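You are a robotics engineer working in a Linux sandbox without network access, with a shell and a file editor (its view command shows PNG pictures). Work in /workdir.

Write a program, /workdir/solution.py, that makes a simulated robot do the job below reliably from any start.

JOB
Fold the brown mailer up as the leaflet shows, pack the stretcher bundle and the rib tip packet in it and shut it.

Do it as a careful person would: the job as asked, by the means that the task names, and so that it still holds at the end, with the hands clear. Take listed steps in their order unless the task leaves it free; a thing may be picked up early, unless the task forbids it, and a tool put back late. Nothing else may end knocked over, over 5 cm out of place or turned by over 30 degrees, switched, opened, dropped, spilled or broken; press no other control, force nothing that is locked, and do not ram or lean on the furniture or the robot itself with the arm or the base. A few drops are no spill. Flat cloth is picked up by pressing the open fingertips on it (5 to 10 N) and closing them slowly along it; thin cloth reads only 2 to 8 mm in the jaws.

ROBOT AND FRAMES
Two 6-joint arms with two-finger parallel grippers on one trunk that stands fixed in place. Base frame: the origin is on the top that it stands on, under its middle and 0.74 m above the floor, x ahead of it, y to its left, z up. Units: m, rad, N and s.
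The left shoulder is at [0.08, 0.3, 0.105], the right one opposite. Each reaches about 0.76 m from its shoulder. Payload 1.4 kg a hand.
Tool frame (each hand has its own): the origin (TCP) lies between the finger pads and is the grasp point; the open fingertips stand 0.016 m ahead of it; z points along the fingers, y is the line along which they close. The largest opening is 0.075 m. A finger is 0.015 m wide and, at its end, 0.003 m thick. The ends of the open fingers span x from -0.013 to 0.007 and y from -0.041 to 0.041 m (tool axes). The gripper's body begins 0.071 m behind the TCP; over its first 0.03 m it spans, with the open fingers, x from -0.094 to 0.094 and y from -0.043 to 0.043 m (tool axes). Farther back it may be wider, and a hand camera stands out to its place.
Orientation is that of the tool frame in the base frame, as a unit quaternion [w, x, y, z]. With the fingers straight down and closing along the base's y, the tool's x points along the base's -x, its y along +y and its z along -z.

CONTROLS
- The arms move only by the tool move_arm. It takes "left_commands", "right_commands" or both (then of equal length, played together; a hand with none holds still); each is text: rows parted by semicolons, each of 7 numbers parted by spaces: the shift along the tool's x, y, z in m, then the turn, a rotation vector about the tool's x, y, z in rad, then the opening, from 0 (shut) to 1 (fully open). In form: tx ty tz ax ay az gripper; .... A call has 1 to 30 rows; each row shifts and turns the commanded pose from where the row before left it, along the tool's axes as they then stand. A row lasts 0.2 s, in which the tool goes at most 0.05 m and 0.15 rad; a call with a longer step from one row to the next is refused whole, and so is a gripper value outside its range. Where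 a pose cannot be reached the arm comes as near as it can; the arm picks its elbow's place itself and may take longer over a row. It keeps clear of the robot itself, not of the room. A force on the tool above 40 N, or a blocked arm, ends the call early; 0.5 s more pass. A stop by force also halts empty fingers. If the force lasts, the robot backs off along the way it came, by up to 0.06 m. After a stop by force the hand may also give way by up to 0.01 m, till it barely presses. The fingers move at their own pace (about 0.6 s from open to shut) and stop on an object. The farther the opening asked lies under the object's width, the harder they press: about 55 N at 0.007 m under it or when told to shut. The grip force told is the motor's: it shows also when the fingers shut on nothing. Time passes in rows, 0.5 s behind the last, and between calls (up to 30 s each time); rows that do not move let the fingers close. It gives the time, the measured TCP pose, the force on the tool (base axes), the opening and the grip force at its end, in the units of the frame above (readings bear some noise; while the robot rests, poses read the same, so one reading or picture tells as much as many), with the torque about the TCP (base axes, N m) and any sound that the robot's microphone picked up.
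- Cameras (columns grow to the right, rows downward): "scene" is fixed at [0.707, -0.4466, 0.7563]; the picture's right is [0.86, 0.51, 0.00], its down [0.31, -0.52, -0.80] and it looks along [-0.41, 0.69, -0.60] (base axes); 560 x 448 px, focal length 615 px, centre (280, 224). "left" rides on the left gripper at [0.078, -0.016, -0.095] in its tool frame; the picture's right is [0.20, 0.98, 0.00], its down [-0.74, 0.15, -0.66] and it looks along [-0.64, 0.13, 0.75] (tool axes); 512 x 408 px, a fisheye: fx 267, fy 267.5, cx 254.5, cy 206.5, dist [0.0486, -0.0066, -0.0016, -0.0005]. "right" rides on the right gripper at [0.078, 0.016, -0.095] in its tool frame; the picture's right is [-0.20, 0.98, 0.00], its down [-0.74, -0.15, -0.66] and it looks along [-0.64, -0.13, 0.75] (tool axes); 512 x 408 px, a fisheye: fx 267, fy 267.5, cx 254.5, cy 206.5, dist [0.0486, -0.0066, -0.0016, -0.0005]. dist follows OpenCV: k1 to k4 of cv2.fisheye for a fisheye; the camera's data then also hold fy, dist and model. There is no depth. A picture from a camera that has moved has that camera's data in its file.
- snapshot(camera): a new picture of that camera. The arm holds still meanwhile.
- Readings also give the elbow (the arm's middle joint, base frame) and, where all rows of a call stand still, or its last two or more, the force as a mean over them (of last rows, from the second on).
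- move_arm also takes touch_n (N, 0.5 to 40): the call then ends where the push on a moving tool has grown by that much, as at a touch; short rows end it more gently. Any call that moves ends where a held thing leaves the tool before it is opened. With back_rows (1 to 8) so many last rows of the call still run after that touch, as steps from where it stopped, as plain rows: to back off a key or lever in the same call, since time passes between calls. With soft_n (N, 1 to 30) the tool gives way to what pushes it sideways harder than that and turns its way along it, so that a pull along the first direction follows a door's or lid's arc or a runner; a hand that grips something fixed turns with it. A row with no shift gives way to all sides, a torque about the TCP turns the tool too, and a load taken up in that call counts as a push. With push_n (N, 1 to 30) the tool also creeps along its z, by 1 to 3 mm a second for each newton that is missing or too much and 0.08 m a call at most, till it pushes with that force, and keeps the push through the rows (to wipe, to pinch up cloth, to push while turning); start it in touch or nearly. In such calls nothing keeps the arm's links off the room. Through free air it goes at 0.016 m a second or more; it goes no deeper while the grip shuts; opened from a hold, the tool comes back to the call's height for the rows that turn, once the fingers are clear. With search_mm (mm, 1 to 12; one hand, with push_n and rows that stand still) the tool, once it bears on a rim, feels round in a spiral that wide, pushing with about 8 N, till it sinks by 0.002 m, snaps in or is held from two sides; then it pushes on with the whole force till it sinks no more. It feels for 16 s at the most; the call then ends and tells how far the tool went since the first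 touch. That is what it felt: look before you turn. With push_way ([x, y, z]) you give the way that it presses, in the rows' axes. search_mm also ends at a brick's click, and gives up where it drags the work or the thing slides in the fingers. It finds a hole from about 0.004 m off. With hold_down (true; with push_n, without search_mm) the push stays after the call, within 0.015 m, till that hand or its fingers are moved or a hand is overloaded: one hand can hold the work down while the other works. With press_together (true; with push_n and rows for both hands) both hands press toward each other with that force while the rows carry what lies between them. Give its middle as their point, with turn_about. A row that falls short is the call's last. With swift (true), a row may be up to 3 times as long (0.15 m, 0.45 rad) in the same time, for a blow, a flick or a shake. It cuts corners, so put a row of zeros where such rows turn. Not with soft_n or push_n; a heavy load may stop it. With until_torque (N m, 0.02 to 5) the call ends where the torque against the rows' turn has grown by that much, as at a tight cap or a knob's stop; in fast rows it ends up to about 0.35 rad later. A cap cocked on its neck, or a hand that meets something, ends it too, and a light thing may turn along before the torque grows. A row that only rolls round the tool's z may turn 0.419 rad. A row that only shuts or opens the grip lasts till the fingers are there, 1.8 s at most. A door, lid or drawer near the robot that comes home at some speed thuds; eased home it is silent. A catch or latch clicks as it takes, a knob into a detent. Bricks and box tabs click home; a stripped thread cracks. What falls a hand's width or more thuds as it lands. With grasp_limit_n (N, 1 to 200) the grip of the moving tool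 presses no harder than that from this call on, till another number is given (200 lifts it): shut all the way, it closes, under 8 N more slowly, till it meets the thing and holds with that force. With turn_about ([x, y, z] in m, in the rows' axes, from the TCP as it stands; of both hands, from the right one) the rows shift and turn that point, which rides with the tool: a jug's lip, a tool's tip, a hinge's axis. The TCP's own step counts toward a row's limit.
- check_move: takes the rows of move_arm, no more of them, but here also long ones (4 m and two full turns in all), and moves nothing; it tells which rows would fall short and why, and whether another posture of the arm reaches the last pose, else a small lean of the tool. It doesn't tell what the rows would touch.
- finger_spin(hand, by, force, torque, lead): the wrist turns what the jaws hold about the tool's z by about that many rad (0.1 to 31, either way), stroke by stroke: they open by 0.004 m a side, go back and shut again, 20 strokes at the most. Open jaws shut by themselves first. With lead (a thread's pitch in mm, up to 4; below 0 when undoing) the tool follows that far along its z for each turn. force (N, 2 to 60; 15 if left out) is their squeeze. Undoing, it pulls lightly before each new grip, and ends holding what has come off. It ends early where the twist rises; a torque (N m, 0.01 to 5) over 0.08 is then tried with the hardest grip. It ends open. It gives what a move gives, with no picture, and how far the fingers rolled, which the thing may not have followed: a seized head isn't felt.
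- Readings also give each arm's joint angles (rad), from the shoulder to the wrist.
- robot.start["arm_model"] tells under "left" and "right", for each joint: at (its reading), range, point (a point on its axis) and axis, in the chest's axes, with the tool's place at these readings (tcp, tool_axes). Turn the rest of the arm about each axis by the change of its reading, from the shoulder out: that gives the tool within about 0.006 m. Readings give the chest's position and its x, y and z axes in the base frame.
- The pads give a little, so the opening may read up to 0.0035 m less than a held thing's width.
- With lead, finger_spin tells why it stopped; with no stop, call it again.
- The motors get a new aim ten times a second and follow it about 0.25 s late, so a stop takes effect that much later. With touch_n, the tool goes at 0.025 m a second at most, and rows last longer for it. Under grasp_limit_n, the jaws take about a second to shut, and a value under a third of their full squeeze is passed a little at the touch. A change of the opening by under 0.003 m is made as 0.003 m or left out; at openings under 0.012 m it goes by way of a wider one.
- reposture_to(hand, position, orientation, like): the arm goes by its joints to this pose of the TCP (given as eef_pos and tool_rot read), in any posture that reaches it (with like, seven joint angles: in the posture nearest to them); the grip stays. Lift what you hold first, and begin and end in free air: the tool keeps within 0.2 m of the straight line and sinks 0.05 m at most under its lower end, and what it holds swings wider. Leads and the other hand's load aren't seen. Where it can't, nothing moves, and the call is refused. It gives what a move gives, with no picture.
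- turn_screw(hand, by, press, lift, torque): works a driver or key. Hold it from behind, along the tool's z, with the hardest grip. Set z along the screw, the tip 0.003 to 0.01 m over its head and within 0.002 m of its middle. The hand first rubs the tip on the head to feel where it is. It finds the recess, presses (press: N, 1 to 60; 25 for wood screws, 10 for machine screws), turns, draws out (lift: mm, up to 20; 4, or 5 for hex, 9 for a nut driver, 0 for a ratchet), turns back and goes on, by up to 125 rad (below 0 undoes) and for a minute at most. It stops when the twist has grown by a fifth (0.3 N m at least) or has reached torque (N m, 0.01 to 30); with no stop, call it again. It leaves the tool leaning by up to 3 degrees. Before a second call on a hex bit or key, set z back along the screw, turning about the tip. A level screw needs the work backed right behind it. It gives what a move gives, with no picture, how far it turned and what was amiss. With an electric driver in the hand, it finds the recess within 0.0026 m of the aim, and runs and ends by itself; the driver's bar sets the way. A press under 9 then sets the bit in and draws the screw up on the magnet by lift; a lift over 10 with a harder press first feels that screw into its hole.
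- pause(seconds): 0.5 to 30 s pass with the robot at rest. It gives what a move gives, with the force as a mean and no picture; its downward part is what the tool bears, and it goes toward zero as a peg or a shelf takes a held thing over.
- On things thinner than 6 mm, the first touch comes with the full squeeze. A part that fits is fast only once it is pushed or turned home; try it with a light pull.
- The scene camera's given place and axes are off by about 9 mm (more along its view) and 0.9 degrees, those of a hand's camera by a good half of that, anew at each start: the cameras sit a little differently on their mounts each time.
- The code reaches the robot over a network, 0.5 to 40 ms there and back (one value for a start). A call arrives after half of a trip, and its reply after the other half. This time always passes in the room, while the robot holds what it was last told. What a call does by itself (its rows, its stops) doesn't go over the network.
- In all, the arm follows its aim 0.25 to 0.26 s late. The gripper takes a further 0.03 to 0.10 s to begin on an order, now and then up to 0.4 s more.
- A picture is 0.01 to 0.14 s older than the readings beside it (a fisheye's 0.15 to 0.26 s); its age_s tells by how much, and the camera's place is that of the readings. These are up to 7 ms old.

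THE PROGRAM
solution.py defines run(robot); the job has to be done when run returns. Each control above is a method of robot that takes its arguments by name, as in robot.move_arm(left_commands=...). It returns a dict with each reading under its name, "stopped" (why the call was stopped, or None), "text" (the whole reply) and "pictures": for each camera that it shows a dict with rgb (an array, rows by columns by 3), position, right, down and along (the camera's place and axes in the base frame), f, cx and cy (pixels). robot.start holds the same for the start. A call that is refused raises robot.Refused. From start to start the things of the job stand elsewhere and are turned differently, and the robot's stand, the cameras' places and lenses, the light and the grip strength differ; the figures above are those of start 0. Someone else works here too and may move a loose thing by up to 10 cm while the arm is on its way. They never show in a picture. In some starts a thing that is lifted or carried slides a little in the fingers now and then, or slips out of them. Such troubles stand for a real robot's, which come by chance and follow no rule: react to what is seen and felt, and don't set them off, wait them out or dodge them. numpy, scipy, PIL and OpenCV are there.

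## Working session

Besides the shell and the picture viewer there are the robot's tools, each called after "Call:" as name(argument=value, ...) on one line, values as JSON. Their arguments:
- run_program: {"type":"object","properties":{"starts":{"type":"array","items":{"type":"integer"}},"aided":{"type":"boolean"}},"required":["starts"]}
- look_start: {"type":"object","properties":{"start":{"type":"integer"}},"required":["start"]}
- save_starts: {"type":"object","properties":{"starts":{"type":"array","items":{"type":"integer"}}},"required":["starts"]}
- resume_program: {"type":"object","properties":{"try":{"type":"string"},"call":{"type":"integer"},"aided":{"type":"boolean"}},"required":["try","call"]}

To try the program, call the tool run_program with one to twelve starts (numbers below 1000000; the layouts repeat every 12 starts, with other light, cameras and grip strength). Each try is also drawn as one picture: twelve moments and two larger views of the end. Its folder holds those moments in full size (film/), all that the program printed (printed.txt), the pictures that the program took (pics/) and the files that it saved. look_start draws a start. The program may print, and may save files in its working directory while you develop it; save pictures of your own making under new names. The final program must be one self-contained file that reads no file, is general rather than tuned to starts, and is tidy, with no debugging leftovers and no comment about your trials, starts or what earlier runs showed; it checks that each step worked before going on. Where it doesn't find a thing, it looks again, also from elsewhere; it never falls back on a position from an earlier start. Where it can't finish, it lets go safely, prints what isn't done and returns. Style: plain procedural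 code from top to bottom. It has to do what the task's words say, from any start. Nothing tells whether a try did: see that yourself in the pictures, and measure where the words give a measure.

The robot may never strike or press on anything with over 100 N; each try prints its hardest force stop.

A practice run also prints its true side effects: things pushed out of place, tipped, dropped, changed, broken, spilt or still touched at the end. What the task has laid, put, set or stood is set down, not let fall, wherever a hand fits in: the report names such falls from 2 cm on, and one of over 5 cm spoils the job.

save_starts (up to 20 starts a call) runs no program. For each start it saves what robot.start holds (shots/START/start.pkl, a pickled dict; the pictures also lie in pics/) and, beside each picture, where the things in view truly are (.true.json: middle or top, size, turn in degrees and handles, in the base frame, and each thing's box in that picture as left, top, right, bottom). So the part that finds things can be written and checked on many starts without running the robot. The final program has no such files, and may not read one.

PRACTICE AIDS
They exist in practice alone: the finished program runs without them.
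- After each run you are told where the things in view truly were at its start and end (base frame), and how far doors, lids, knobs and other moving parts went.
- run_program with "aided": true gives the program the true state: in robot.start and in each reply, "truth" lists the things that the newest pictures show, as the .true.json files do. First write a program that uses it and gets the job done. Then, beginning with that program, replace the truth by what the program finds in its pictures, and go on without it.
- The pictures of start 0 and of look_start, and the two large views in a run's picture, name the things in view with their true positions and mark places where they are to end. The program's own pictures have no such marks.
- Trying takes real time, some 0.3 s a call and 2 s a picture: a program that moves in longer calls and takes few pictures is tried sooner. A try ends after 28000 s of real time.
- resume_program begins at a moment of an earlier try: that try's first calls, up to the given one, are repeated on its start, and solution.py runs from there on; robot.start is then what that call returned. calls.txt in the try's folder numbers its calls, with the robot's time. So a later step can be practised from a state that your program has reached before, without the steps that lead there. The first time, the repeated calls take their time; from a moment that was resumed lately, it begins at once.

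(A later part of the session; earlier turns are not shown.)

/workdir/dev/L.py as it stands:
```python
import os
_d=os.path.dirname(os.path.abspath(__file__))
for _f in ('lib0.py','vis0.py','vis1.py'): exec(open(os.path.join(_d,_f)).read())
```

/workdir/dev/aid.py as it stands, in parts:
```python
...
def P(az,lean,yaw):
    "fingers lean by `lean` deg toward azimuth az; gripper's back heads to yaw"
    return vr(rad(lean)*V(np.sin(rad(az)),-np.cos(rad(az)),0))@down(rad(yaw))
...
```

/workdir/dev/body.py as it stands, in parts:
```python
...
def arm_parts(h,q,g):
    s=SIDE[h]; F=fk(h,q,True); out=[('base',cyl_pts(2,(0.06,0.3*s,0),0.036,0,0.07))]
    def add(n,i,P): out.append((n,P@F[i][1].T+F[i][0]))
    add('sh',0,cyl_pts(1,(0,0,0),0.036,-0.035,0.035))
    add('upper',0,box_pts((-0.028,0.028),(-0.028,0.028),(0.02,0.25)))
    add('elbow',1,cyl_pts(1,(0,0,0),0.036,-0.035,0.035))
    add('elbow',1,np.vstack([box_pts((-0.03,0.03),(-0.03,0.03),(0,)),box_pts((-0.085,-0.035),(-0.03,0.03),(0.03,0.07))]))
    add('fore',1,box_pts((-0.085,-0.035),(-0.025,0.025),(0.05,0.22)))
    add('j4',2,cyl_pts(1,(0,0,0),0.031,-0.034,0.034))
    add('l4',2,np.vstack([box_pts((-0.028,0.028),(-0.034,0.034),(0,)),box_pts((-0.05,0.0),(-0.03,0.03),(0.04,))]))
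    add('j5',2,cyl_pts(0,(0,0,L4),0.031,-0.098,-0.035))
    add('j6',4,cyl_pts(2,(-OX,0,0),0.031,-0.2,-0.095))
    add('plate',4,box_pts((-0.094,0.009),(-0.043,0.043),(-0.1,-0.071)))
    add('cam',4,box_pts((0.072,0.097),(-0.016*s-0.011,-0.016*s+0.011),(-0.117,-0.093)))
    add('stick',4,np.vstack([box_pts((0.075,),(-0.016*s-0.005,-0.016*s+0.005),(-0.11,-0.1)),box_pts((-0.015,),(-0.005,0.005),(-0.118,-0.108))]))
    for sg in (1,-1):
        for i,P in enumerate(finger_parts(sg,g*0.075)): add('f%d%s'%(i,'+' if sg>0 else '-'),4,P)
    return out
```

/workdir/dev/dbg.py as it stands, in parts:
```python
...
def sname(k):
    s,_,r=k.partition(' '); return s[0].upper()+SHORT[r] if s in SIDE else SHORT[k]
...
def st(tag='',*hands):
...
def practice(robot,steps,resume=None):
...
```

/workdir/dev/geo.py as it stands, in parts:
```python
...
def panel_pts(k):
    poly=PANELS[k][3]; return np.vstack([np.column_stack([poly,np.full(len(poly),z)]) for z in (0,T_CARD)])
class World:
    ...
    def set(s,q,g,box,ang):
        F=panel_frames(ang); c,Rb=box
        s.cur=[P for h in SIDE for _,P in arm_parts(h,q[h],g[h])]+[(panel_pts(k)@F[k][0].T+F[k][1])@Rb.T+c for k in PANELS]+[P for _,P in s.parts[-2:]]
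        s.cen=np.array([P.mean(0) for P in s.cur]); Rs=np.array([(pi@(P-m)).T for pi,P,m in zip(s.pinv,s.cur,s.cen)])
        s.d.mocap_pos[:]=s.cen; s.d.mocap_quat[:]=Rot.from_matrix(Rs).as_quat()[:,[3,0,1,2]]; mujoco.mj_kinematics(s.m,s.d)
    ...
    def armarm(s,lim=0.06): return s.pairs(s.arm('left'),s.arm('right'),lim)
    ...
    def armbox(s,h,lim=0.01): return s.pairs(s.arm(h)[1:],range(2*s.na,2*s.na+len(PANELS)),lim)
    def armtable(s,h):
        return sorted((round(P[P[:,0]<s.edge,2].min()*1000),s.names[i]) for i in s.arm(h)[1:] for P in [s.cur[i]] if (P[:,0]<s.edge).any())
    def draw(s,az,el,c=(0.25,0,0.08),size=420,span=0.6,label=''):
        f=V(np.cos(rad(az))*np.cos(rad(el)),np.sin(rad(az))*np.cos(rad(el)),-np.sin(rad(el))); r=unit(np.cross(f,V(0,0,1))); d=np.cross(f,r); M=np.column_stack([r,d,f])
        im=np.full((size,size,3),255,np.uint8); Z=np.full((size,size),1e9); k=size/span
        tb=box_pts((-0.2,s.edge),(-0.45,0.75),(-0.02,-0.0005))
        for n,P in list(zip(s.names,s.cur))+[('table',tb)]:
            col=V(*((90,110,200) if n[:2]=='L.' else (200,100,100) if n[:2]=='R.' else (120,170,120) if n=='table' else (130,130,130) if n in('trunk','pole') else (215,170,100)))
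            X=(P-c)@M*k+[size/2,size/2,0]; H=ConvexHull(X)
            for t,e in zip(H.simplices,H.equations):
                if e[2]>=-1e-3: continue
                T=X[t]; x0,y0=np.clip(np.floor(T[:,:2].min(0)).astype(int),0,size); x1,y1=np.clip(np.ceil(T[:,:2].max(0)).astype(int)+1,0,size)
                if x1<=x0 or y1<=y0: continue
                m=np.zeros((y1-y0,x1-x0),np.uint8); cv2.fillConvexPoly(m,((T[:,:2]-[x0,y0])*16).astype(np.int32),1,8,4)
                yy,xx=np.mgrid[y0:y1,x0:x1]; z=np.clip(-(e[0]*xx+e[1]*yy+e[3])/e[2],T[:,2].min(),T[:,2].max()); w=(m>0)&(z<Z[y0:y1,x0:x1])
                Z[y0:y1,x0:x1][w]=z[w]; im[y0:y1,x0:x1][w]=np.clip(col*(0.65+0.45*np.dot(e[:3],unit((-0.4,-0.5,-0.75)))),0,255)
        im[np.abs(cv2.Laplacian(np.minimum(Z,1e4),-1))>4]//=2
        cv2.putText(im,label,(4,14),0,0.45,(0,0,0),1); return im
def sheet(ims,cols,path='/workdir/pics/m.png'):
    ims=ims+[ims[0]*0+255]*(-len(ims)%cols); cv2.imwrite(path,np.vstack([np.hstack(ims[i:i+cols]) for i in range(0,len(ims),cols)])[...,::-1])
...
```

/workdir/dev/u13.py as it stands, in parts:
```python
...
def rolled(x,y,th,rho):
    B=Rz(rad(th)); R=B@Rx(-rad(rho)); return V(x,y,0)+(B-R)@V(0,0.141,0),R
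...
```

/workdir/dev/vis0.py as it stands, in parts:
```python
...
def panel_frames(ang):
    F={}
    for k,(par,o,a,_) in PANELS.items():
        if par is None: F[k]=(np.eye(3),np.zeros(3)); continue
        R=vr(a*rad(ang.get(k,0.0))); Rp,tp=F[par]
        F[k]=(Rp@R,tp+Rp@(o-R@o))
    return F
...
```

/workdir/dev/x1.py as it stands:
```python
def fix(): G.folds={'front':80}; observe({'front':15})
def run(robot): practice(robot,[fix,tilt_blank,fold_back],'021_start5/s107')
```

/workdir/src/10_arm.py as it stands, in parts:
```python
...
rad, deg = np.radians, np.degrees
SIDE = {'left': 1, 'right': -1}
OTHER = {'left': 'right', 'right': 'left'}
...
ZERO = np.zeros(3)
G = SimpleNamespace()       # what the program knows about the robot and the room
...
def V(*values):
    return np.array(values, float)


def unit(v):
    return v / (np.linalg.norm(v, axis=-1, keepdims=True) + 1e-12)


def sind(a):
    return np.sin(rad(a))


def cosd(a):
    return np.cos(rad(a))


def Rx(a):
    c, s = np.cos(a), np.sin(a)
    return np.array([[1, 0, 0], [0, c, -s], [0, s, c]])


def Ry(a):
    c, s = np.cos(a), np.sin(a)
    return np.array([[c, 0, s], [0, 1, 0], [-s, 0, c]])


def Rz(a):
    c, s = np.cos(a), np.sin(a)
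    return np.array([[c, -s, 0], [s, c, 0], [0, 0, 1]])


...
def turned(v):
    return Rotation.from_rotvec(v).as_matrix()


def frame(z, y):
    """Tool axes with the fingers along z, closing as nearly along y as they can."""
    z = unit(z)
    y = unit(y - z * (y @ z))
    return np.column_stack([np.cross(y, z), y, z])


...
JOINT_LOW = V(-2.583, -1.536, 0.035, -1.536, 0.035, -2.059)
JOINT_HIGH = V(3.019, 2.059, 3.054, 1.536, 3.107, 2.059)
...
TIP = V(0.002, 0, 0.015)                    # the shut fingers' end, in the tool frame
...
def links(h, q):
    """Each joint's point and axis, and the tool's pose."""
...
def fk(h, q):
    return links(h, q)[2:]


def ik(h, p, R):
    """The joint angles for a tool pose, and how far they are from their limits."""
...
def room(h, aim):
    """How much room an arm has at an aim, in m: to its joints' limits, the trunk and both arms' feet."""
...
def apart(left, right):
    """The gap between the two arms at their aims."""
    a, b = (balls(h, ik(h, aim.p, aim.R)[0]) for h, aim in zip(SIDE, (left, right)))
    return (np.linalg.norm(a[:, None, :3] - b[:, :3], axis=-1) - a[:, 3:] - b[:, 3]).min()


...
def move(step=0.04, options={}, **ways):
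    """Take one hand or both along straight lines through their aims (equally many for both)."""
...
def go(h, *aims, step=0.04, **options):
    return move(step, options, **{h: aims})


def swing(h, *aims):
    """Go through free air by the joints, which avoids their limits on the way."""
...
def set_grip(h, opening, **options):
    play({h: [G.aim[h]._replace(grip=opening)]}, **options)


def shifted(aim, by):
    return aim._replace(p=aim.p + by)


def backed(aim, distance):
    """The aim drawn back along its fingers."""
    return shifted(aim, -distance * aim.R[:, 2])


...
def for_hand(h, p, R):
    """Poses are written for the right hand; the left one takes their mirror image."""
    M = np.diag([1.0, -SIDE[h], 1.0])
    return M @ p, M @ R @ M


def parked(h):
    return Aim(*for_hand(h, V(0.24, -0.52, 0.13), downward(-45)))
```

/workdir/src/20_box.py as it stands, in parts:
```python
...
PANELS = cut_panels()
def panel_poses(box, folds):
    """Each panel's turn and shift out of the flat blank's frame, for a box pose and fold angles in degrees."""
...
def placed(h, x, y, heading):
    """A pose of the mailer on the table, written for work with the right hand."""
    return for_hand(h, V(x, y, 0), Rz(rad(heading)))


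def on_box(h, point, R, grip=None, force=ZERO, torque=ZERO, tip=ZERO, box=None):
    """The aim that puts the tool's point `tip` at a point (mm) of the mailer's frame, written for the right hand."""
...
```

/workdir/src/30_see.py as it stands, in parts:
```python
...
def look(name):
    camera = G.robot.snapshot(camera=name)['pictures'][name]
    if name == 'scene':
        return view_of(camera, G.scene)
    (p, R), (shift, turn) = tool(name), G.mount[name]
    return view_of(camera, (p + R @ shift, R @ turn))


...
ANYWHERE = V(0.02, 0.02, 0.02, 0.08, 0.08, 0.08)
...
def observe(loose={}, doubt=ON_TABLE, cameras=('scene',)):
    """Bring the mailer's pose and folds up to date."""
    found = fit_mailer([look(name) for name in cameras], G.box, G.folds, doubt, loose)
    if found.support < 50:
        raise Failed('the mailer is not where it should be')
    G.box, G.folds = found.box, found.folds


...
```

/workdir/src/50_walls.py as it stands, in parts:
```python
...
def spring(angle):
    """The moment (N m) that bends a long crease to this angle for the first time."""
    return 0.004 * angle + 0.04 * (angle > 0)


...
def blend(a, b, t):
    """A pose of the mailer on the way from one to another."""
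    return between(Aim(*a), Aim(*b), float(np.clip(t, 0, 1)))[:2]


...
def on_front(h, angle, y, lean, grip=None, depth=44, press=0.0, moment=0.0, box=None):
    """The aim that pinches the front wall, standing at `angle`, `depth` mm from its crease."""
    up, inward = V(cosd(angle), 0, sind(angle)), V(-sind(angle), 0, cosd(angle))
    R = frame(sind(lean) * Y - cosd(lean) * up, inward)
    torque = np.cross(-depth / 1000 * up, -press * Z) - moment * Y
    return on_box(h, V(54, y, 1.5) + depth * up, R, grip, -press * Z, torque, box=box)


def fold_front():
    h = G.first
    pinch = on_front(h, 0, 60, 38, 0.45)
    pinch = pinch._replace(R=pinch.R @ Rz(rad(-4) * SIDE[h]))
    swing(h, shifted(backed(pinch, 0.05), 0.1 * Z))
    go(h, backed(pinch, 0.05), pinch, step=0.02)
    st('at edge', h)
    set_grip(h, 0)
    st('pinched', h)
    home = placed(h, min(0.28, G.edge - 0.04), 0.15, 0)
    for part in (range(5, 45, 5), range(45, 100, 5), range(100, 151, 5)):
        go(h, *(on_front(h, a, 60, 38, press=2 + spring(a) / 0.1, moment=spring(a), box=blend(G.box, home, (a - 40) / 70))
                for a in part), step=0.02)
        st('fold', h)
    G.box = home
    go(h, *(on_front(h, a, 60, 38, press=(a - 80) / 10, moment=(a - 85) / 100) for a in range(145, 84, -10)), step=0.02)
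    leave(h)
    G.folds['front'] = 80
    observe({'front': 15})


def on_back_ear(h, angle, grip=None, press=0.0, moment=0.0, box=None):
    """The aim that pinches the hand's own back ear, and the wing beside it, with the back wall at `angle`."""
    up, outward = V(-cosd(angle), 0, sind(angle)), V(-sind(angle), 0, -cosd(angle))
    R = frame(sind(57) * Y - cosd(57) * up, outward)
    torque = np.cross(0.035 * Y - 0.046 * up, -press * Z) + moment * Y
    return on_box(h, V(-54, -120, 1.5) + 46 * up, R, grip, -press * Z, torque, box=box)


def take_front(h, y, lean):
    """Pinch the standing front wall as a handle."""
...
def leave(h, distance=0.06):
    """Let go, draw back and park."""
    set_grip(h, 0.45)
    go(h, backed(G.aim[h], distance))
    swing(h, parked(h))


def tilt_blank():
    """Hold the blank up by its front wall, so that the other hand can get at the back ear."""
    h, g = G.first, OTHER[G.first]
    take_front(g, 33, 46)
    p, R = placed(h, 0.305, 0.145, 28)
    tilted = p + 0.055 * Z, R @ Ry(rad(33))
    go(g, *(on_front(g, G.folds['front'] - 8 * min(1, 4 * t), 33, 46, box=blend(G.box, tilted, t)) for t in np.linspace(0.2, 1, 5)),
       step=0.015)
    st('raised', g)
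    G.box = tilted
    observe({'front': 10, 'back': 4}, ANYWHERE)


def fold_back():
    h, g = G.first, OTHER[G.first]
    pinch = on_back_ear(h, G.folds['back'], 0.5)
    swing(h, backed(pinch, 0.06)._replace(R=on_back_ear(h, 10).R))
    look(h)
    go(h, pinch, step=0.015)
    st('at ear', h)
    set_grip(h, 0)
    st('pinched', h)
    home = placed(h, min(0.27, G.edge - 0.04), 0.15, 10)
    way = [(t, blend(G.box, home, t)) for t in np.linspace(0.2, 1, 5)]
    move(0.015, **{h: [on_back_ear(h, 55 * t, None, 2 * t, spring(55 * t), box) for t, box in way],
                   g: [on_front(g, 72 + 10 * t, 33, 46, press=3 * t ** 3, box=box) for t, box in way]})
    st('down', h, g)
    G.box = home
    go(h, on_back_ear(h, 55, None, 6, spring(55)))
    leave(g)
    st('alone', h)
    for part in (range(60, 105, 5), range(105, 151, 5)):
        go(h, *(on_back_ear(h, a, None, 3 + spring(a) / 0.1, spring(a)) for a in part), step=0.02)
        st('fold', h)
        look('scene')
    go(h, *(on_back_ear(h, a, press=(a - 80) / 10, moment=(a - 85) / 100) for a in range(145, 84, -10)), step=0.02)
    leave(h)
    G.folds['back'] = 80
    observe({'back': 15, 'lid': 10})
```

```bash
cd /workdir; python3 - <<'E'
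s=open('src/50_walls.py').read()
a=s.index('def tilt_blank'); b=s.index("    for part in (range(60, 105")
s=s[:a]+'''def rolled(h, box, angle, pivot):
    """The mailer with a hand's own side lifted, turned about a line `pivot` mm beyond its middle."""
    point, R = for_hand(h, pivot / 1000 * Y, Rx(-rad(angle)))
    return box[0] + box[1] @ (point - R @ point), box[1] @ R


def work_place():
    return placed(G.first, min(0.29, G.edge - 0.025), 0.125, 8)


def tilt_blank():
    """Tip the blank by its front wall, so that the other hand can get at the back ear."""
    h, g = G.first, OTHER[G.first]
    take_front(g, 0, 25)
    way = [rolled(h, blend(G.box, work_place(), t), 25 * t, 141) for t in np.linspace(0.2, 1, 5)]
    go(g, *(on_front(g, G.folds['front'], 0, 25, box=box) for box in way), step=0.015)
    st('raised', g)
    G.box = way[-1]
    observe({'front': 10, 'back': 4, g + ' outer': 15}, ANYWHERE)


def fold_back():
    h, g = G.first, OTHER[G.first]
    pinch = on_back_ear(h, G.folds['back'], 0.5)
    swing(h, backed(pinch, 0.06))
    look(h)
    go(h, pinch, step=0.015)
    st('at ear', h)
    set_grip(h, 0)
    st('pinched', h)
    home = work_place()
    way = [(t, blend(G.box, home, t)) for t in np.linspace(0.2, 1, 5)]
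    move(0.015, **{h: [on_back_ear(h, 55 * t, None, 2 * t, spring(55 * t), box) for t, box in way],
                   g: [on_front(g, 80, 0, 25, press=3 * t ** 3, box=box) for t, box in way]})
    st('down', h, g)
    G.box = home
    go(h, on_back_ear(h, 55, None, 6, spring(55)))
    leave(g)
    st('alone', h)
'''+s[b:]
s=s.replace("home = placed(h, min(0.28, G.edge - 0.04), 0.15, 0)","home = placed(h, min(0.28, G.edge - 0.04), 0.14, 0)")
open('src/50_walls.py','w').write(s)
E
cat > dev/u12.py <<'E'
from N import *
G.first=h='right'; g='left'; G.edge=0.295; G.box=placed('right',0.262,0.151,0)
f=lambda h,a:(int(1000*room(h,a)),int(deg(ik(h,a.p,a.R)[1])))
print('take',[f('left',backed(on_front('left',80,0,25),d)) for d in (0,0.03,0.07)])
home=work_place(); tilted=rolled(h,home,25,141)
G.box=tilted; print(f(h,backed(on_back_ear(h,0),0.06)))
print([(f(h,on_back_ear(h,55*t,box=blend(tilted,home,t))),f(g,on_front(g,80,0,25,box=blend(tilted,home,t)))) for t in np.linspace(0,1,6)],f(g,backed(on_front(g,82,0,25,box=home),0.06)))
print('   ',[f(h,on_back_ear(h,a,box=home)) for a in range(55,156,10)],f(h,backed(on_back_ear(h,85,box=home),0.06)))
E
cd dev; python3 u12.py; cd ..; dev/mk dev/x1.py
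```

```text
take [(133, 30), (101, 23), (58, 13)]
(-57, 8)
[((-9, 11), (124, 28)), ((-6, 12), (135, 31)), ((-7, 12), (143, 33)), ((-9, 12), (145, 34)), ((-11, 11), (148, 35)), ((-9, 10), (151, 35))] (102, 23)
    [(-9, 10), (10, 16), (34, 23), (62, 30), (93, 38), (126, 35), (131, 30), (109, 25), (90, 20), (72, 16), (58, 13)] (38, 32)
```

```bash
cd /workdir; sed -i 's/way = \[rolled(h, blend(G.box, work_place(), t), 25 \* t, 141)/way = [rolled(h, blend(G.box, placed(h, 0.315, 0.135, 12), t), 25 * t, 141)/' src/50_walls.py; sed -i 's/tilted=rolled(h,home,25,141)/tilted=rolled(h,placed(h, 0.315, 0.135, 12),25,141)/' dev/u12.py; cd dev; python3 u12.py; cd ..; dev/mk dev/x1.py
```

```text
take [(133, 30), (101, 23), (58, 13)]
(-56, 7)
[((0, 13), (123, 28)), ((0, 13), (134, 30)), ((-1, 13), (142, 32)), ((-3, 13), (148, 33)), ((-7, 11), (152, 34)), ((-9, 10), (151, 35))] (102, 23)
    [(-9, 10), (10, 16), (34, 23), (62, 30), (93, 38), (126, 35), (131, 30), (109, 25), (90, 20), (72, 16), (58, 13)] (38, 32)
```

Call:
resume_program(try="021_start5", call=107, aided=true)

```text
start 5: the program ran to its end; ended at 296 s after 26 calls; force stops 0; side effects: none; picture: runs/023_start5/film.png
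truly, at the start (base frame, m): brown mailer middle [0.166, 0.118, 0.002], turned 87.0 degrees; stretcher bundle middle [0.071, 0.634, 0.018], turned 77.0 degrees; brown mailer inside top [0.162, 0.118, 0.003], turned 87.0 degrees; rib tip packet middle [0.034, 0.496, 0.019], turned -12.0 degrees; brown mailer right front ear middle [0.258, 0.234, 0.002], turned to -0.0 degrees (shut 90.0, open 0.0); brown mailer right inner wall middle [0.178, 0.319, 0.002], turned to 0.0 degrees (shut 90.0, open 0.0); brown mailer right wall top middle [0.176, 0.285, 0.002], turned to 0.0 degrees (shut 90.0, open 0.0); brown mailer right outer wall middle [0.174, 0.25, 0.002], turned to -0.0 degrees (shut 90.0, open 0.0); brown mailer front wall middle [0.251, 0.113, 0.002], turned to 0.0 degrees (shut 90.0, open 0.0); brown mailer right back ear middle [0.09, 0.244, 0.002], turned to 0.0 degrees (shut 90.0, open 0.0); brown mailer left inner wall middle [0.154, -0.084, 0.002], turned to 0.0 degrees (shut 90.0, open 0.0); brown mailer left front ear middle [0.243, -0.008, 0.002], turned to -0.0 degrees (shut 90.0, open 0.0); brown mailer left wall top middle [0.156, -0.049, 0.002], turned to 0.0 degrees (shut 90.0, open 0.0); brown mailer back wall middle [0.081, 0.123, 0.002], turned to -0.0 degrees (shut 90.0, open 0.0); brown mailer left outer wall middle [0.158, -0.015, 0.002], turned to -0.0 degrees (shut 90.0, open 0.0); brown mailer right lid wing middle [0.004, 0.24, 0.002], turned to 0.0 degrees (shut 90.0, open 0.0)
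truly, at the end (base frame, m): brown mailer middle [0.279, 0.129, 0.002], turned 100.0 degrees; stretcher bundle middle [0.071, 0.634, 0.018], turned 77.0 degrees; brown mailer inside top [0.275, 0.128, 0.003], turned 100.0 degrees; rib tip packet middle [0.034, 0.496, 0.019], turned -12.0 degrees; brown mailer right inner wall middle [0.245, 0.328, 0.003], turned to 1.1 degrees (shut 90.0, open 0.0); goods board middle [0.059, 0.59, 0.005], turned -15.0 degrees; brown mailer right wall top middle [0.251, 0.294, 0.002], turned to 1.0 degrees (shut 90.0, open 0.0); brown mailer right front ear middle [0.32, 0.259, 0.031], turned to -6.3 degrees (shut 90.0, open 0.0); brown mailer right outer wall middle [0.257, 0.26, 0.002], turned to 0.3 degrees (shut 90.0, open 0.0); brown mailer right back ear middle [0.195, 0.238, 0.03], turned to -1.2 degrees (shut 90.0, open 0.0); brown mailer right lid wing middle [0.169, 0.224, 0.111], turned to -1.4 degrees (shut 90.0, open 0.0); brown mailer front wall middle [0.338, 0.139, 0.032], turned to 79.7 degrees (shut 90.0, open 0.0); brown mailer lid middle [0.189, 0.113, 0.111], turned to -0.4 degrees (shut 90.0, open 0.0); brown mailer back wall middle [0.216, 0.118, 0.031], turned to 70.9 degrees (shut 90.0, open 0.0); brown mailer tuck flap middle [0.162, 0.109, 0.186], turned to -0.1 degrees (shut 90.0, open 0.0)
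truly, parts that move: brown mailer right front ear turns from 90 (shut) to 0 (open) degrees: -0 at the start, -10.7 to -0 on the way, -6.3 at the end; brown mailer right inner wall turns from 90 (shut) to 0 (open) degrees: 0 at the start, 0 to 4.5 on the way, 1.1 at the end; brown mailer right wall top turns from 90 (shut) to 0 (open) degrees: 0 at the start, 0 to 6.3 on the way, 1 at the end; brown mailer right outer wall turns from 90 (shut) to 0 (open) degrees: -0 at the start, -0 to 11.7 on the way, 0.3 at the end; brown mailer front wall turns from 90 (shut) to 0 (open) degrees: 0 at the start, 0 to 92.1 on the way, 79.7 at the end; brown mailer right back ear turns from 90 (shut) to 0 (open) degrees: 0 at the start, -1.2 to 4.4 on the way, -1.2 at the end; brown mailer left inner wall turns from 90 (shut) to 0 (open) degrees: 0 at the start, 0 to 0.1 on the way, 0.1 at the end; brown mailer left front ear turns from 90 (shut) to 0 (open) degrees: -0 at the start, -6.2 to -0 on the way, -6.1 at the end
   see: err [-1  2  0] [0 0 0] Lfe+6 Rfe+6
108 == fix done box 261,154,0 th 1 |fw=80 Lfe=-6 Rfe=-6?
111 front taken box 262,154,0 th 1 |fw=83 Lfe=-6 Rfe=-6 | l tip [57 -2 34] err [0 2 2] 1deg w2.4
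112 raised box 305,149,50 th 12 pitch 1 roll -21 |fw=81 Lfe=-10 Lbe=4 Low=11 Lwt=6 Liw=4 Rfe=-6 | l tip [60  1 34] err [-5 10 -7] 4deg w2.4
   see: err [ 5 -2  8] [ 0 -1  1] Lfe+4 Low+3 Lwt-6 Liw-4
113 == tilt_blank done box 305,149,50 th 12 pitch 1 roll -21 |fw=81 Lfe=-10 Lbe=4 Low=11 Lwt=6 Liw=4 Rfe=-6
117 at ear box 309,150,51 th 12 pitch 1 roll -22 |fw=81 Lfe=-10 Lbe=4? Low=12 Lwt=6 Liw=4? Rfe=-6 | r tip [ -95 -115   -4] err [-2 -6 -4] 1deg w37.4
118 pinched box 309,150,50 th 12 pitch 0 roll -21 |fw=81 Lfe=-11 Lbe=4? Low=12 Lwt=6 Liw=4? Rfe=-6 | r tip [ -94 -114    1] err [-1 -4 -1] 1deg w2.1
119 down box 278,135,4 th 7 pitch 10 roll 1 |fw=92 bw=41 Lfe=-6 Lwt=6? Liw=4? Rfe=-6 Rbe=3 Rlw=3 | r tip [ -87 -113   28] err [-2  6 12] 3deg w2.1 | l tip [50 -3 33] err [ 5  9 -2] 2deg w2.4
123 alone box 276,130,0 th 7 |fw=80 bw=52 Lfe=-6? Lwt=6? Rfe=-6 Rbe=3 Rlw=3 | r tip [ -83 -111   34] err [-3  3  3] 1deg w2.1
124 fold box 273,129,0 th 6 |fw=80 bw=97 Lfe=-6? Lwt=6? Rfe=-6 Rbe=2 Rlw=2 | r tip [ -50 -113   39] err [-2  1  2] 1deg w2.1
126 fold box 270,129,7 th 9 pitch 10 roll 3 |fw=80 bw=138 Lfe=-6? Lwt=6? Rfe=-6 Rbe=-3 | r tip [ -27 -111   23] err [0 1 9] 1deg w2.1
   see: err [6 1 0] [ 0  0 -2] Lfe-4 Lbe+5 Low+11 Lwt+5 Liw+3
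133 == fold_back done box 268,132,0 th 10 |fw=80 bw=71 Lfe=-6 Rfe=-6?
```

```bash
cd /workdir/dev
python3 - <<'E'
g=open('geo.py').read(); b=open('body.py').read()
b=b.replace("F=fk(h,q,True)","F=frames(h,q)").replace("L4","WRIST").replace("-OX","-0.044")
head='''from N import *
import mujoco
from scipy.spatial import ConvexHull
Rot=Rotation
def frames(h,q):
    s=SIDE[h]; P,A,p,R=links(h,q); R1=Rz(-s*q[0]); R2=R1@Ry(q[1]); R3=R2@Ry(q[2]); R4=R3@Ry(q[3])
    return [(P[1],R2),(P[2],R3),(P[3],R4),(P[4],R4),(p,R)]
'''+b
g=g[g.index('Q0='):g.index('def sheet')]
g=g.replace("poly=PANELS[k][3]","poly=PANELS[k].outline").replace("T_CARD","CARD")
g=g.replace("F=panel_frames(ang); c,Rb=box","F=panel_poses(box,ang)").replace("(panel_pts(k)@F[k][0].T+F[k][1])@Rb.T+c","panel_pts(k)@F[k][1].T+F[k][0]")
g=g.replace("unit((-0.4,-0.5,-0.75))","unit(V(-0.4,-0.5,-0.75))")
g+='''    def pose(s,aims,box,folds,grips=None):
        A={h:aims.get(h,parked(h)) for h in SIDE}
        s.set({h:ik(h,A[h].p,A[h].R)[0] for h in SIDE},{h:(A[h].grip or 0) for h in SIDE},box,folds); return s
    def report(s,h,skip=(),lim=0.012):
        seen={}
        for d,a,b in s.armbox(h,lim):
            if b not in skip: seen.setdefault(b,'%s/%s %d'%(a[2:],sname(b) if b!='bottom' else 'base',d))
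        t=s.armtable(h)[0]
        return ' '.join(seen.values())+(' table %s %d'%(t[1][2:],t[0]) if t[0]<12 else '')
def jm(h,a):
    q,m=ik(h,a.p,a.R); d=np.minimum(q-JOINT_LOW,JOINT_HIGH-q); return 'J%d:%d/r%d'%(d.argmin()+1,deg(m),1000*room(h,a))
'''
open('geo2.py','w').write(head+g)
E
cd ..; cat > src/60_sides.py <<'E'
# ---------------------------------------------------------------- the side walls

def pointing(heading, elevation, blade):
    """Tool axes with the fingers pointing down at `elevation` toward a heading, their broad side toward `blade`."""
    z = V(cosd(elevation) * cosd(heading), cosd(elevation) * sind(heading), -sind(elevation))
    return frame(z, np.cross(blade, z))


def ear_way(h, wall):
    """The aims with which the shut fingertips push an ear round its crease, well past square."""
    s = 1 if wall == 'front' else -1
    R = pointing(100, 58, Y - 0.5 * X) if s > 0 else pointing(80, 42, X)
    hinge = V(s * (54 + 18 / np.tan(rad(G.folds[wall]))), -97.3, 18)
    aims = []
    for angle, radius in ((-45, 38), (0, 30), (30, 28), (60, 27), (90, 27), (115, 28), (135, 31), (150, 34)):
        out, ahead = V(-s * sind(angle), -cosd(angle), 0), V(-s * cosd(angle), sind(angle), 0)
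        aims.append(on_box(h, hinge + radius * out - 4 * ahead, R, 0.0, 2.5 * ahead * (angle > 0), tip=TIP))
    return aims


# The inner fingertip's way round a side flap: y, z (mm), the fingers' elevation and the opening.
ROLL_WAY = ((-205, 40, 35, 0), (-185, 65, 38, 0), (-160, 88, 45, 0), (-130, 101, 55, 0), (-100, 104, 68, 0),
            (-78, 96, 82, 0), (-70, 88, 90, 1), (-56, 66, 90, 1), (-58, 36, 90, 1))


def roll_aim(h, y, z, elevation, grip, force=ZERO):
    R = pointing(90, elevation, X)
    return on_box(h, (10, y, z), R, grip, force, tip=TIP + 0.0375 * grip * Y)
E
cat > dev/u15.py <<'E'
from geo2 import *
w=World(); G.edge=w.edge=0.3; ims=[]
for h,y0,th in (('right',0.125,8),('left',-0.03,-8)):
  g=OTHER[h]; G.box=placed(h,0.235,y0,th); G.folds={'front':90,'back':76}; H=on_front(g,90,-50,35,0.04); print(h,'H',jm(g,H))
  for wall in ('front','back'):
    for k,a in enumerate(ear_way(h,wall)):
        F=dict(G.folds,**{h+' '+wall+' ear':(0,0,30,60,90,115,135,150)[k]}); w.pose({h:a,g:H},G.box,F)
        if k in(0,1,4,7): print('  ',wall,k,jm(h,a),'apart',w.armarm()[:1],w.report(h,(h+' '+wall+' ear',)))
        if h=='right' and k in(1,7): ims.append(w.draw(130,35,c=(0.23,0.05,0.08),span=0.5))
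    G.folds[h+' '+wall+' ear']=85
  for k,r in enumerate(ROLL_WAY):
    a=roll_aim(h,*r); w.pose({h:a,g:H},G.box,dict(G.folds,**{h+' outer':(20,37,55,73,85,90,90,90,90)[k],h+' top':(0,0,0,0,5,14,20,45,65)[k],h+' inner':(0,0,0,0,5,14,20,45,65)[k]})); print('   roll',k,jm(h,a),w.armarm()[:1],w.report(h,(h+' inner',)))
    if h=='right' and k in(0,3,6,8): ims.append(w.draw(170,20,c=(0.23,0.05,0.08),span=0.5))
sheet(ims,4)
E
cd dev; python3 u15.py
```

```text
right H J3:39/r64
   front 0 J6:36/r161 apart [] 
   front 1 J6:38/r168 apart [] 
   front 4 J6:45/r162 apart [] f0+/Row 12
   front 7 J6:48/r169 apart [(29, 'L.f2-', 'R.plate')] f1-/fw -2 f0+/base 12
   back 0 J3:21/r31 apart [] plate/Rlw 12
   back 1 J3:25/r50 apart [] 
   back 4 J3:33/r84 apart [] 
   back 7 J3:36/r62 apart [] stick/Rlw 1 f1-/Rfe 7
   roll 0 J5:33/r68 [] 
   roll 1 J5:37/r81 [] 
   roll 2 J5:46/r103 [] 
   roll 3 J4:41/r137 [] 
   roll 4 J4:28/r119 [] 
   roll 5 J4:13/r60 [] 
   roll 6 J4:8/r39 [(54, 'L.f2-', 'R.f1+')] 
   roll 7 J4:12/r54 [(36, 'L.f2+', 'R.f1+')] cam/lt 10
   roll 8 J4:19/r84 [(42, 'L.plate', 'R.j5')] cam/lt 0 cam/l 3 cam/Rlw 3 f1+/fw 8
left H J4:54/r169
   front 0 J6:28/r90 apart [] 
   front 1 J6:30/r63 apart [] 
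   front 4 J3:33/r45 apart [] f0-/Low 12
   front 7 J3:37/r68 apart [(29, 'L.plate', 'R.f2+')] f1+/fw -2 f0-/base 12
   back 0 J3:3/r-99 apart [] plate/Llw 0
   back 1 J3:6/r-70 apart [] 
   back 4 J3:9/r-37 apart [] 
   back 7 J3:9/r-35 apart [] stick/Llw 1 f1+/Lfe 7
   roll 0 J4:26/r-52 [] 
   roll 1 J4:26/r-52 [] 
   roll 2 J4:28/r-37 [] 
   roll 3 J4:30/r-4 [] 
   roll 4 J4:28/r43 [] 
   roll 5 J4:21/r90 [(53, 'L.j5', 'R.j5')] 
   roll 6 J4:17/r76 [(53, 'L.j5', 'R.j5')] 
   roll 7 J4:22/r91 [(34, 'L.j5', 'R.j5')] cam/lt 10
   roll 8 J4:29/r89 [(40, 'L.j5', 'R.j5')] cam/Llw 3 cam/l 3 cam/lt 8 f1-/fw 8
```

View /workdir/pics/m.png

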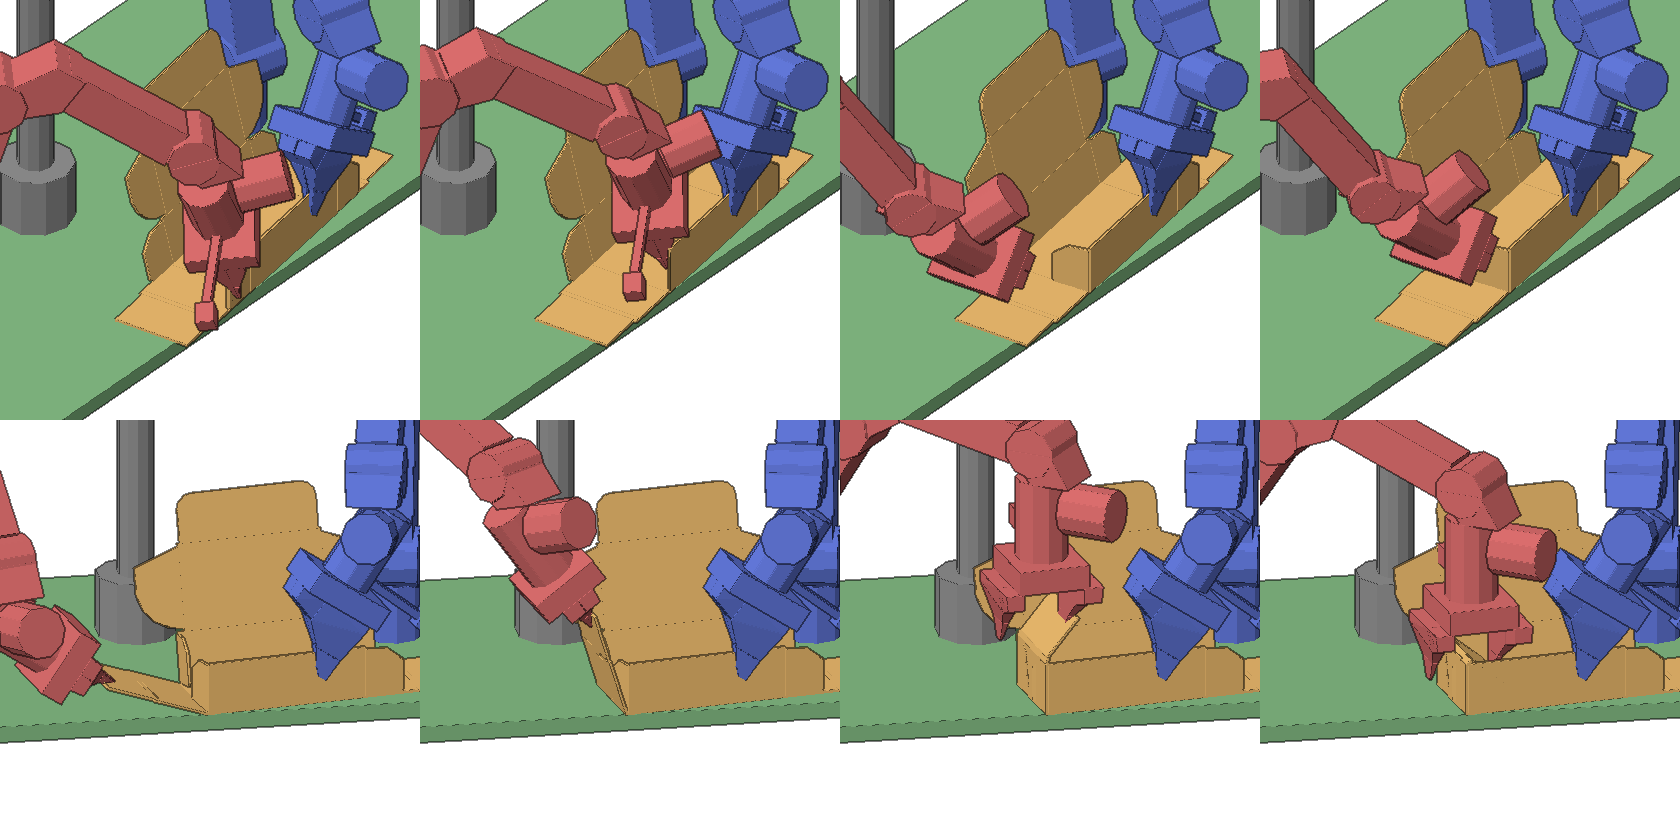

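```bash
cd /workdir; python3 - <<'E'
s=open('src/60_sides.py').read()
a=s.index('ROLL_WAY ='); b=s.index('def roll_aim')
s=s[:a]+'''ROLL_WAY = ((-203, 40, 30, 0), (-182, 66, 30, 0), (-158, 86, 32, 0), (-130, 98, 38, 0), (-100, 102, 52, 0),
            (-78, 95, 72, 0), (-68, 86, 85, 1), (-56, 66, 90, 1), (-58, 36, 90, 1))


'''+s[b:]
open('src/60_sides.py','w').write(s)
E
cat > dev/u16.py <<'E'
from N import *
def mm(h,A): return '%d/%d'%(min(deg(ik(h,a.p,a.R)[1]) for a in A),min(1000*room(h,a) for a in A))
for h,ys in (('right',(0.125,0.14)),('left',(-0.03,-0.01))):
  g=OTHER[h]
  for x in (0.24,0.26):
   for y0 in ys:
    for th in ((0,10) if h=='right' else (10,20,30,40)):
      G.box=placed(h,x,y0,th); G.folds={'front':90,'back':76}; H=on_front(g,90,-50,35,0.04); Rb=rolled(h,G.box,12,141 if h=='right' else 101)
      A=[roll_aim(h,*r) for r in ROLL_WAY]
      print(h,x,y0,th,'H',mm(g,[H,backed(H,0.06),on_front(g,90,-50,35,box=Rb)]),'fe',mm(h,ear_way(h,'front')),'be',mm(h,ear_way(h,'back')),'scoop',mm(h,[shifted(A[0],G.box[1]@V(0,0.04*SIDE[h],0))]),'roll',mm(h,A),'apart %d'%(1000*min(apart(*((H,a) if g=='left' else (a,H))) for a in A+ear_way(h,'front'))))
E
cd dev; python3 u16.py
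```

```text
right 0.24 0.125 0 H 25/90 fe 46/152 be 16/12 scoop 28/16 roll 14/43 apart 21
right 0.24 0.125 10 H 29/51 fe 33/148 be 23/42 scoop 28/66 roll 11/50 apart 28
right 0.24 0.14 0 H 22/91 fe 48/154 be 19/15 scoop 29/25 roll 12/54 apart 20
right 0.24 0.14 10 H 27/56 fe 35/155 be 25/52 scoop 27/72 roll 9/41 apart 28
right 0.26 0.125 0 H 25/110 fe 43/172 be 19/25 scoop 28/32 roll 12/54 apart 23
right 0.26 0.125 10 H 30/71 fe 31/138 be 27/59 scoop 28/85 roll 9/41 apart 28
right 0.26 0.14 0 H 23/100 fe 45/174 be 21/29 scoop 29/41 roll 10/46 apart 22
right 0.26 0.14 10 H 28/76 fe 33/146 be 28/68 scoop 27/90 roll 7/30 apart 28
left 0.24 -0.03 10 H 39/84 fe 8/35 be 21/-65 scoop 4/17 roll 11/35 apart 28
left 0.24 -0.03 20 H 33/57 fe -2/-9 be 33/-39 scoop -5/-25 roll 1/5 apart 28
left 0.24 -0.03 30 H 29/37 fe -11/-50 be 30/3 scoop -18/-81 roll -10/-45 apart 28
left 0.24 -0.03 40 H 27/26 fe -20/-87 be 19/50 scoop -44/-194 roll -25/-112 apart 28
left 0.24 -0.01 10 H 37/73 fe 12/54 be 19/-48 scoop 7/33 roll 16/38 apart 28
left 0.24 -0.01 20 H 31/45 fe 1/7 be 32/-33 scoop -2/-11 roll 4/21 apart 28
left 0.24 -0.01 30 H 27/23 fe -8/-35 be 34/5 scoop -16/-70 roll -7/-33 apart 28
left 0.24 -0.01 40 H 25/10 fe -17/-74 be 22/51 scoop -43/-189 roll -24/-105 apart 28
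left 0.26 -0.03 10 H 43/101 fe 6/28 be 25/-51 scoop 2/11 roll 10/45 apart 28
left 0.26 -0.03 20 H 37/73 fe -3/-16 be 37/-20 scoop -8/-37 roll -1/-5 apart 28
left 0.26 -0.03 30 H 32/51 fe -12/-56 be 28/23 scoop -24/-105 roll -14/-62 apart 28
left 0.26 -0.03 40 H 29/38 fe -21/-93 be 17/70 scoop -44/-193 roll -37/-162 apart 28
left 0.26 -0.01 10 H 41/91 fe 10/46 be 23/-37 scoop 6/27 roll 15/58 apart 28
left 0.26 -0.01 20 H 35/61 fe 0/0 be 36/-14 scoop -5/-24 roll 2/10 apart 28
left 0.26 -0.01 30 H 30/38 fe -9/-42 be 32/25 scoop -21/-94 roll -11/-51 apart 28
left 0.26 -0.01 40 H 27/22 fe -18/-80 be 20/71 scoop -43/-187 roll -36/-158 apart 28
```

```bash
cd /workdir; python3 - <<'E'
s=open('src/60_sides.py').read()
a=s.index('# The inner fingertip')
s=s[:a]+'''def holding(g, box=None, press=8.0):
    """The aim of the hand that holds the front wall upright."""
    return on_front(g, 90, -50, 35, press=press, box=box)


def slide(g, box):
    """Slide the mailer to a place by its front wall and hold it down there."""
    go(g, holding(g, press=0), *(holding(g, blend(G.box, box, t), 0) for t in (0.33, 0.67, 1)), holding(g, box), step=0.02)
    G.box, G.folds['front'] = box, 90
    observe({'back': 10})


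def fold_ear(h, wall):
    way = ear_way(h, wall)
    swing(h, backed(way[0], 0.08))
    go(h, way[0], step=0.02)
    st('at ear', h)
    go(h, *way[1:5], step=0.01)
    st('ear', h)
    go(h, *way[5:], step=0.01)
    st('ear', h)
    go(h, way[5], way[4]._replace(force=ZERO), backed(way[4]._replace(force=ZERO), 0.08), step=0.015)
    G.folds[h + ' ' + wall + ' ear'] = 85
    observe({h + ' ' + wall + ' ear': 15, 'back': 10})


# The inner fingertip's way round a side flap: y, z (mm), the fingers' elevation, the opening and the push (y, z; N).
ROLL_WAY = ((-200, 38, 30, 0, 0, 0), (-182, 66, 30, 0, 1, 1), (-158, 86, 32, 0, 1.5, 1), (-130, 98, 38, 0, 2, 0.5),
            (-100, 102, 52, 0, 2.5, 0), (-78, 95, 72, 0, 3, -1), (-68, 86, 85, 1, 2.5, -2), (-56, 66, 90, 1, 0, -4),
            (-58, 36, 90, 1, -2, -4))


def roll_aim(h, y, z, elevation, grip, *push):
    return on_box(h, (10, y, z), pointing(85, elevation, X), grip, V(0, *push), tip=TIP + 0.0375 * grip * Y)


def roll_side(h):
    g = OTHER[h]
    pivot = 141 if h == G.first else 101
    way = [roll_aim(h, *point) for point in ROLL_WAY]
    outside = roll_aim(h, -245, 38, 30, 0, 0, 0)
    swing(h, shifted(outside, 0.05 * Z))
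    go(g, holding(g, press=0), holding(g, rolled(h, G.box, deg(64 / (200 + pivot)), pivot), 2), step=0.015)
    st('rolled', g)
    look('scene')
    go(h, outside, way[0], step=0.015)
    st('under', h)
    go(g, holding(g), step=0.015)
    st('level', h, g)
    for aim in way[1:]:
        go(h, aim, step=0.012)
        st('roll', h)
    look('scene')
    look(h)
    go(h, on_box(h, (10, -95, 48), pointing(90, 90, X), 1.0), step=0.01)
    set_grip(h, 0)
    st('squeezed', h)
    set_grip(h, 0.5)
    st('opened', h)
    go(h, backed(G.aim[h], 0.05))
    swing(h, parked(h))
    G.folds.update({h + ' ' + name: 90 for name in ('outer', 'top', 'inner', 'front ear', 'back ear')})
    observe({'back': 10})


def side_place(h, heading):
    return placed(h, min(0.26, G.edge - 0.055), 0.145 if h == G.first else -0.025, heading)


def hold_first():
    g = OTHER[G.first]
    take_front(g, -50, 35)
    slide(g, side_place(G.first, 10))
'''
open('src/60_sides.py','w').write(s)
s=open('src/50_walls.py').read()
s=s.replace('''    R = frame(sind(57) * Y - cosd(57) * up, outward)
    torque = np.cross(0.035 * Y - 0.046 * up, -press * Z) + moment * Y
    return on_box(h, V(-54, -120, 1.5) + 46 * up, R, grip, -press * Z, torque, box=box)
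''','''    bent = turned(-rad(np.interp(angle, (115, 150), (0, 14))) * up)
    R = bent @ frame(sind(57) * Y - cosd(57) * up, outward)
    torque = np.cross(0.035 * Y - 0.046 * up, -press * Z) + moment * Y
    return on_box(h, V(-54, -97, 1.5) + 46 * up - 23 * bent @ Y, R, grip, -press * Z, torque, box=box)
''')
s=s.replace("range(105, 151, 5)):\n        go(h, *(on_back_ear","range(105, 156, 5)):\n        go(h, *(on_back_ear")
open('src/50_walls.py','w').write(s)
E
cat > dev/x1.py <<'E'
def fix(): G.folds={'front':80}; observe({'front':15})
def fe(): fold_ear(G.first,'front')
def be(): fold_ear(G.first,'back')
def side(): roll_side(G.first)
def run(robot): practice(robot,[fix,tilt_blank,fold_back,hold_first,fe,be,side],'021_start5/s107')
E
cat > dev/u12.py <<'E'
from N import *
G.box=ZERO,np.eye(3)
for a in (100,150): print(on_back_ear('right',a).p.round(3),on_back_ear('right',a).R[:,2].round(2))
E
cd dev; python3 u12.py; cd ..; dev/mk dev/x1.py
```

```text
[-0.046 -0.12   0.047] [-0.09  0.84 -0.54]
[-0.017 -0.119  0.029] [-0.37  0.81 -0.45]
```

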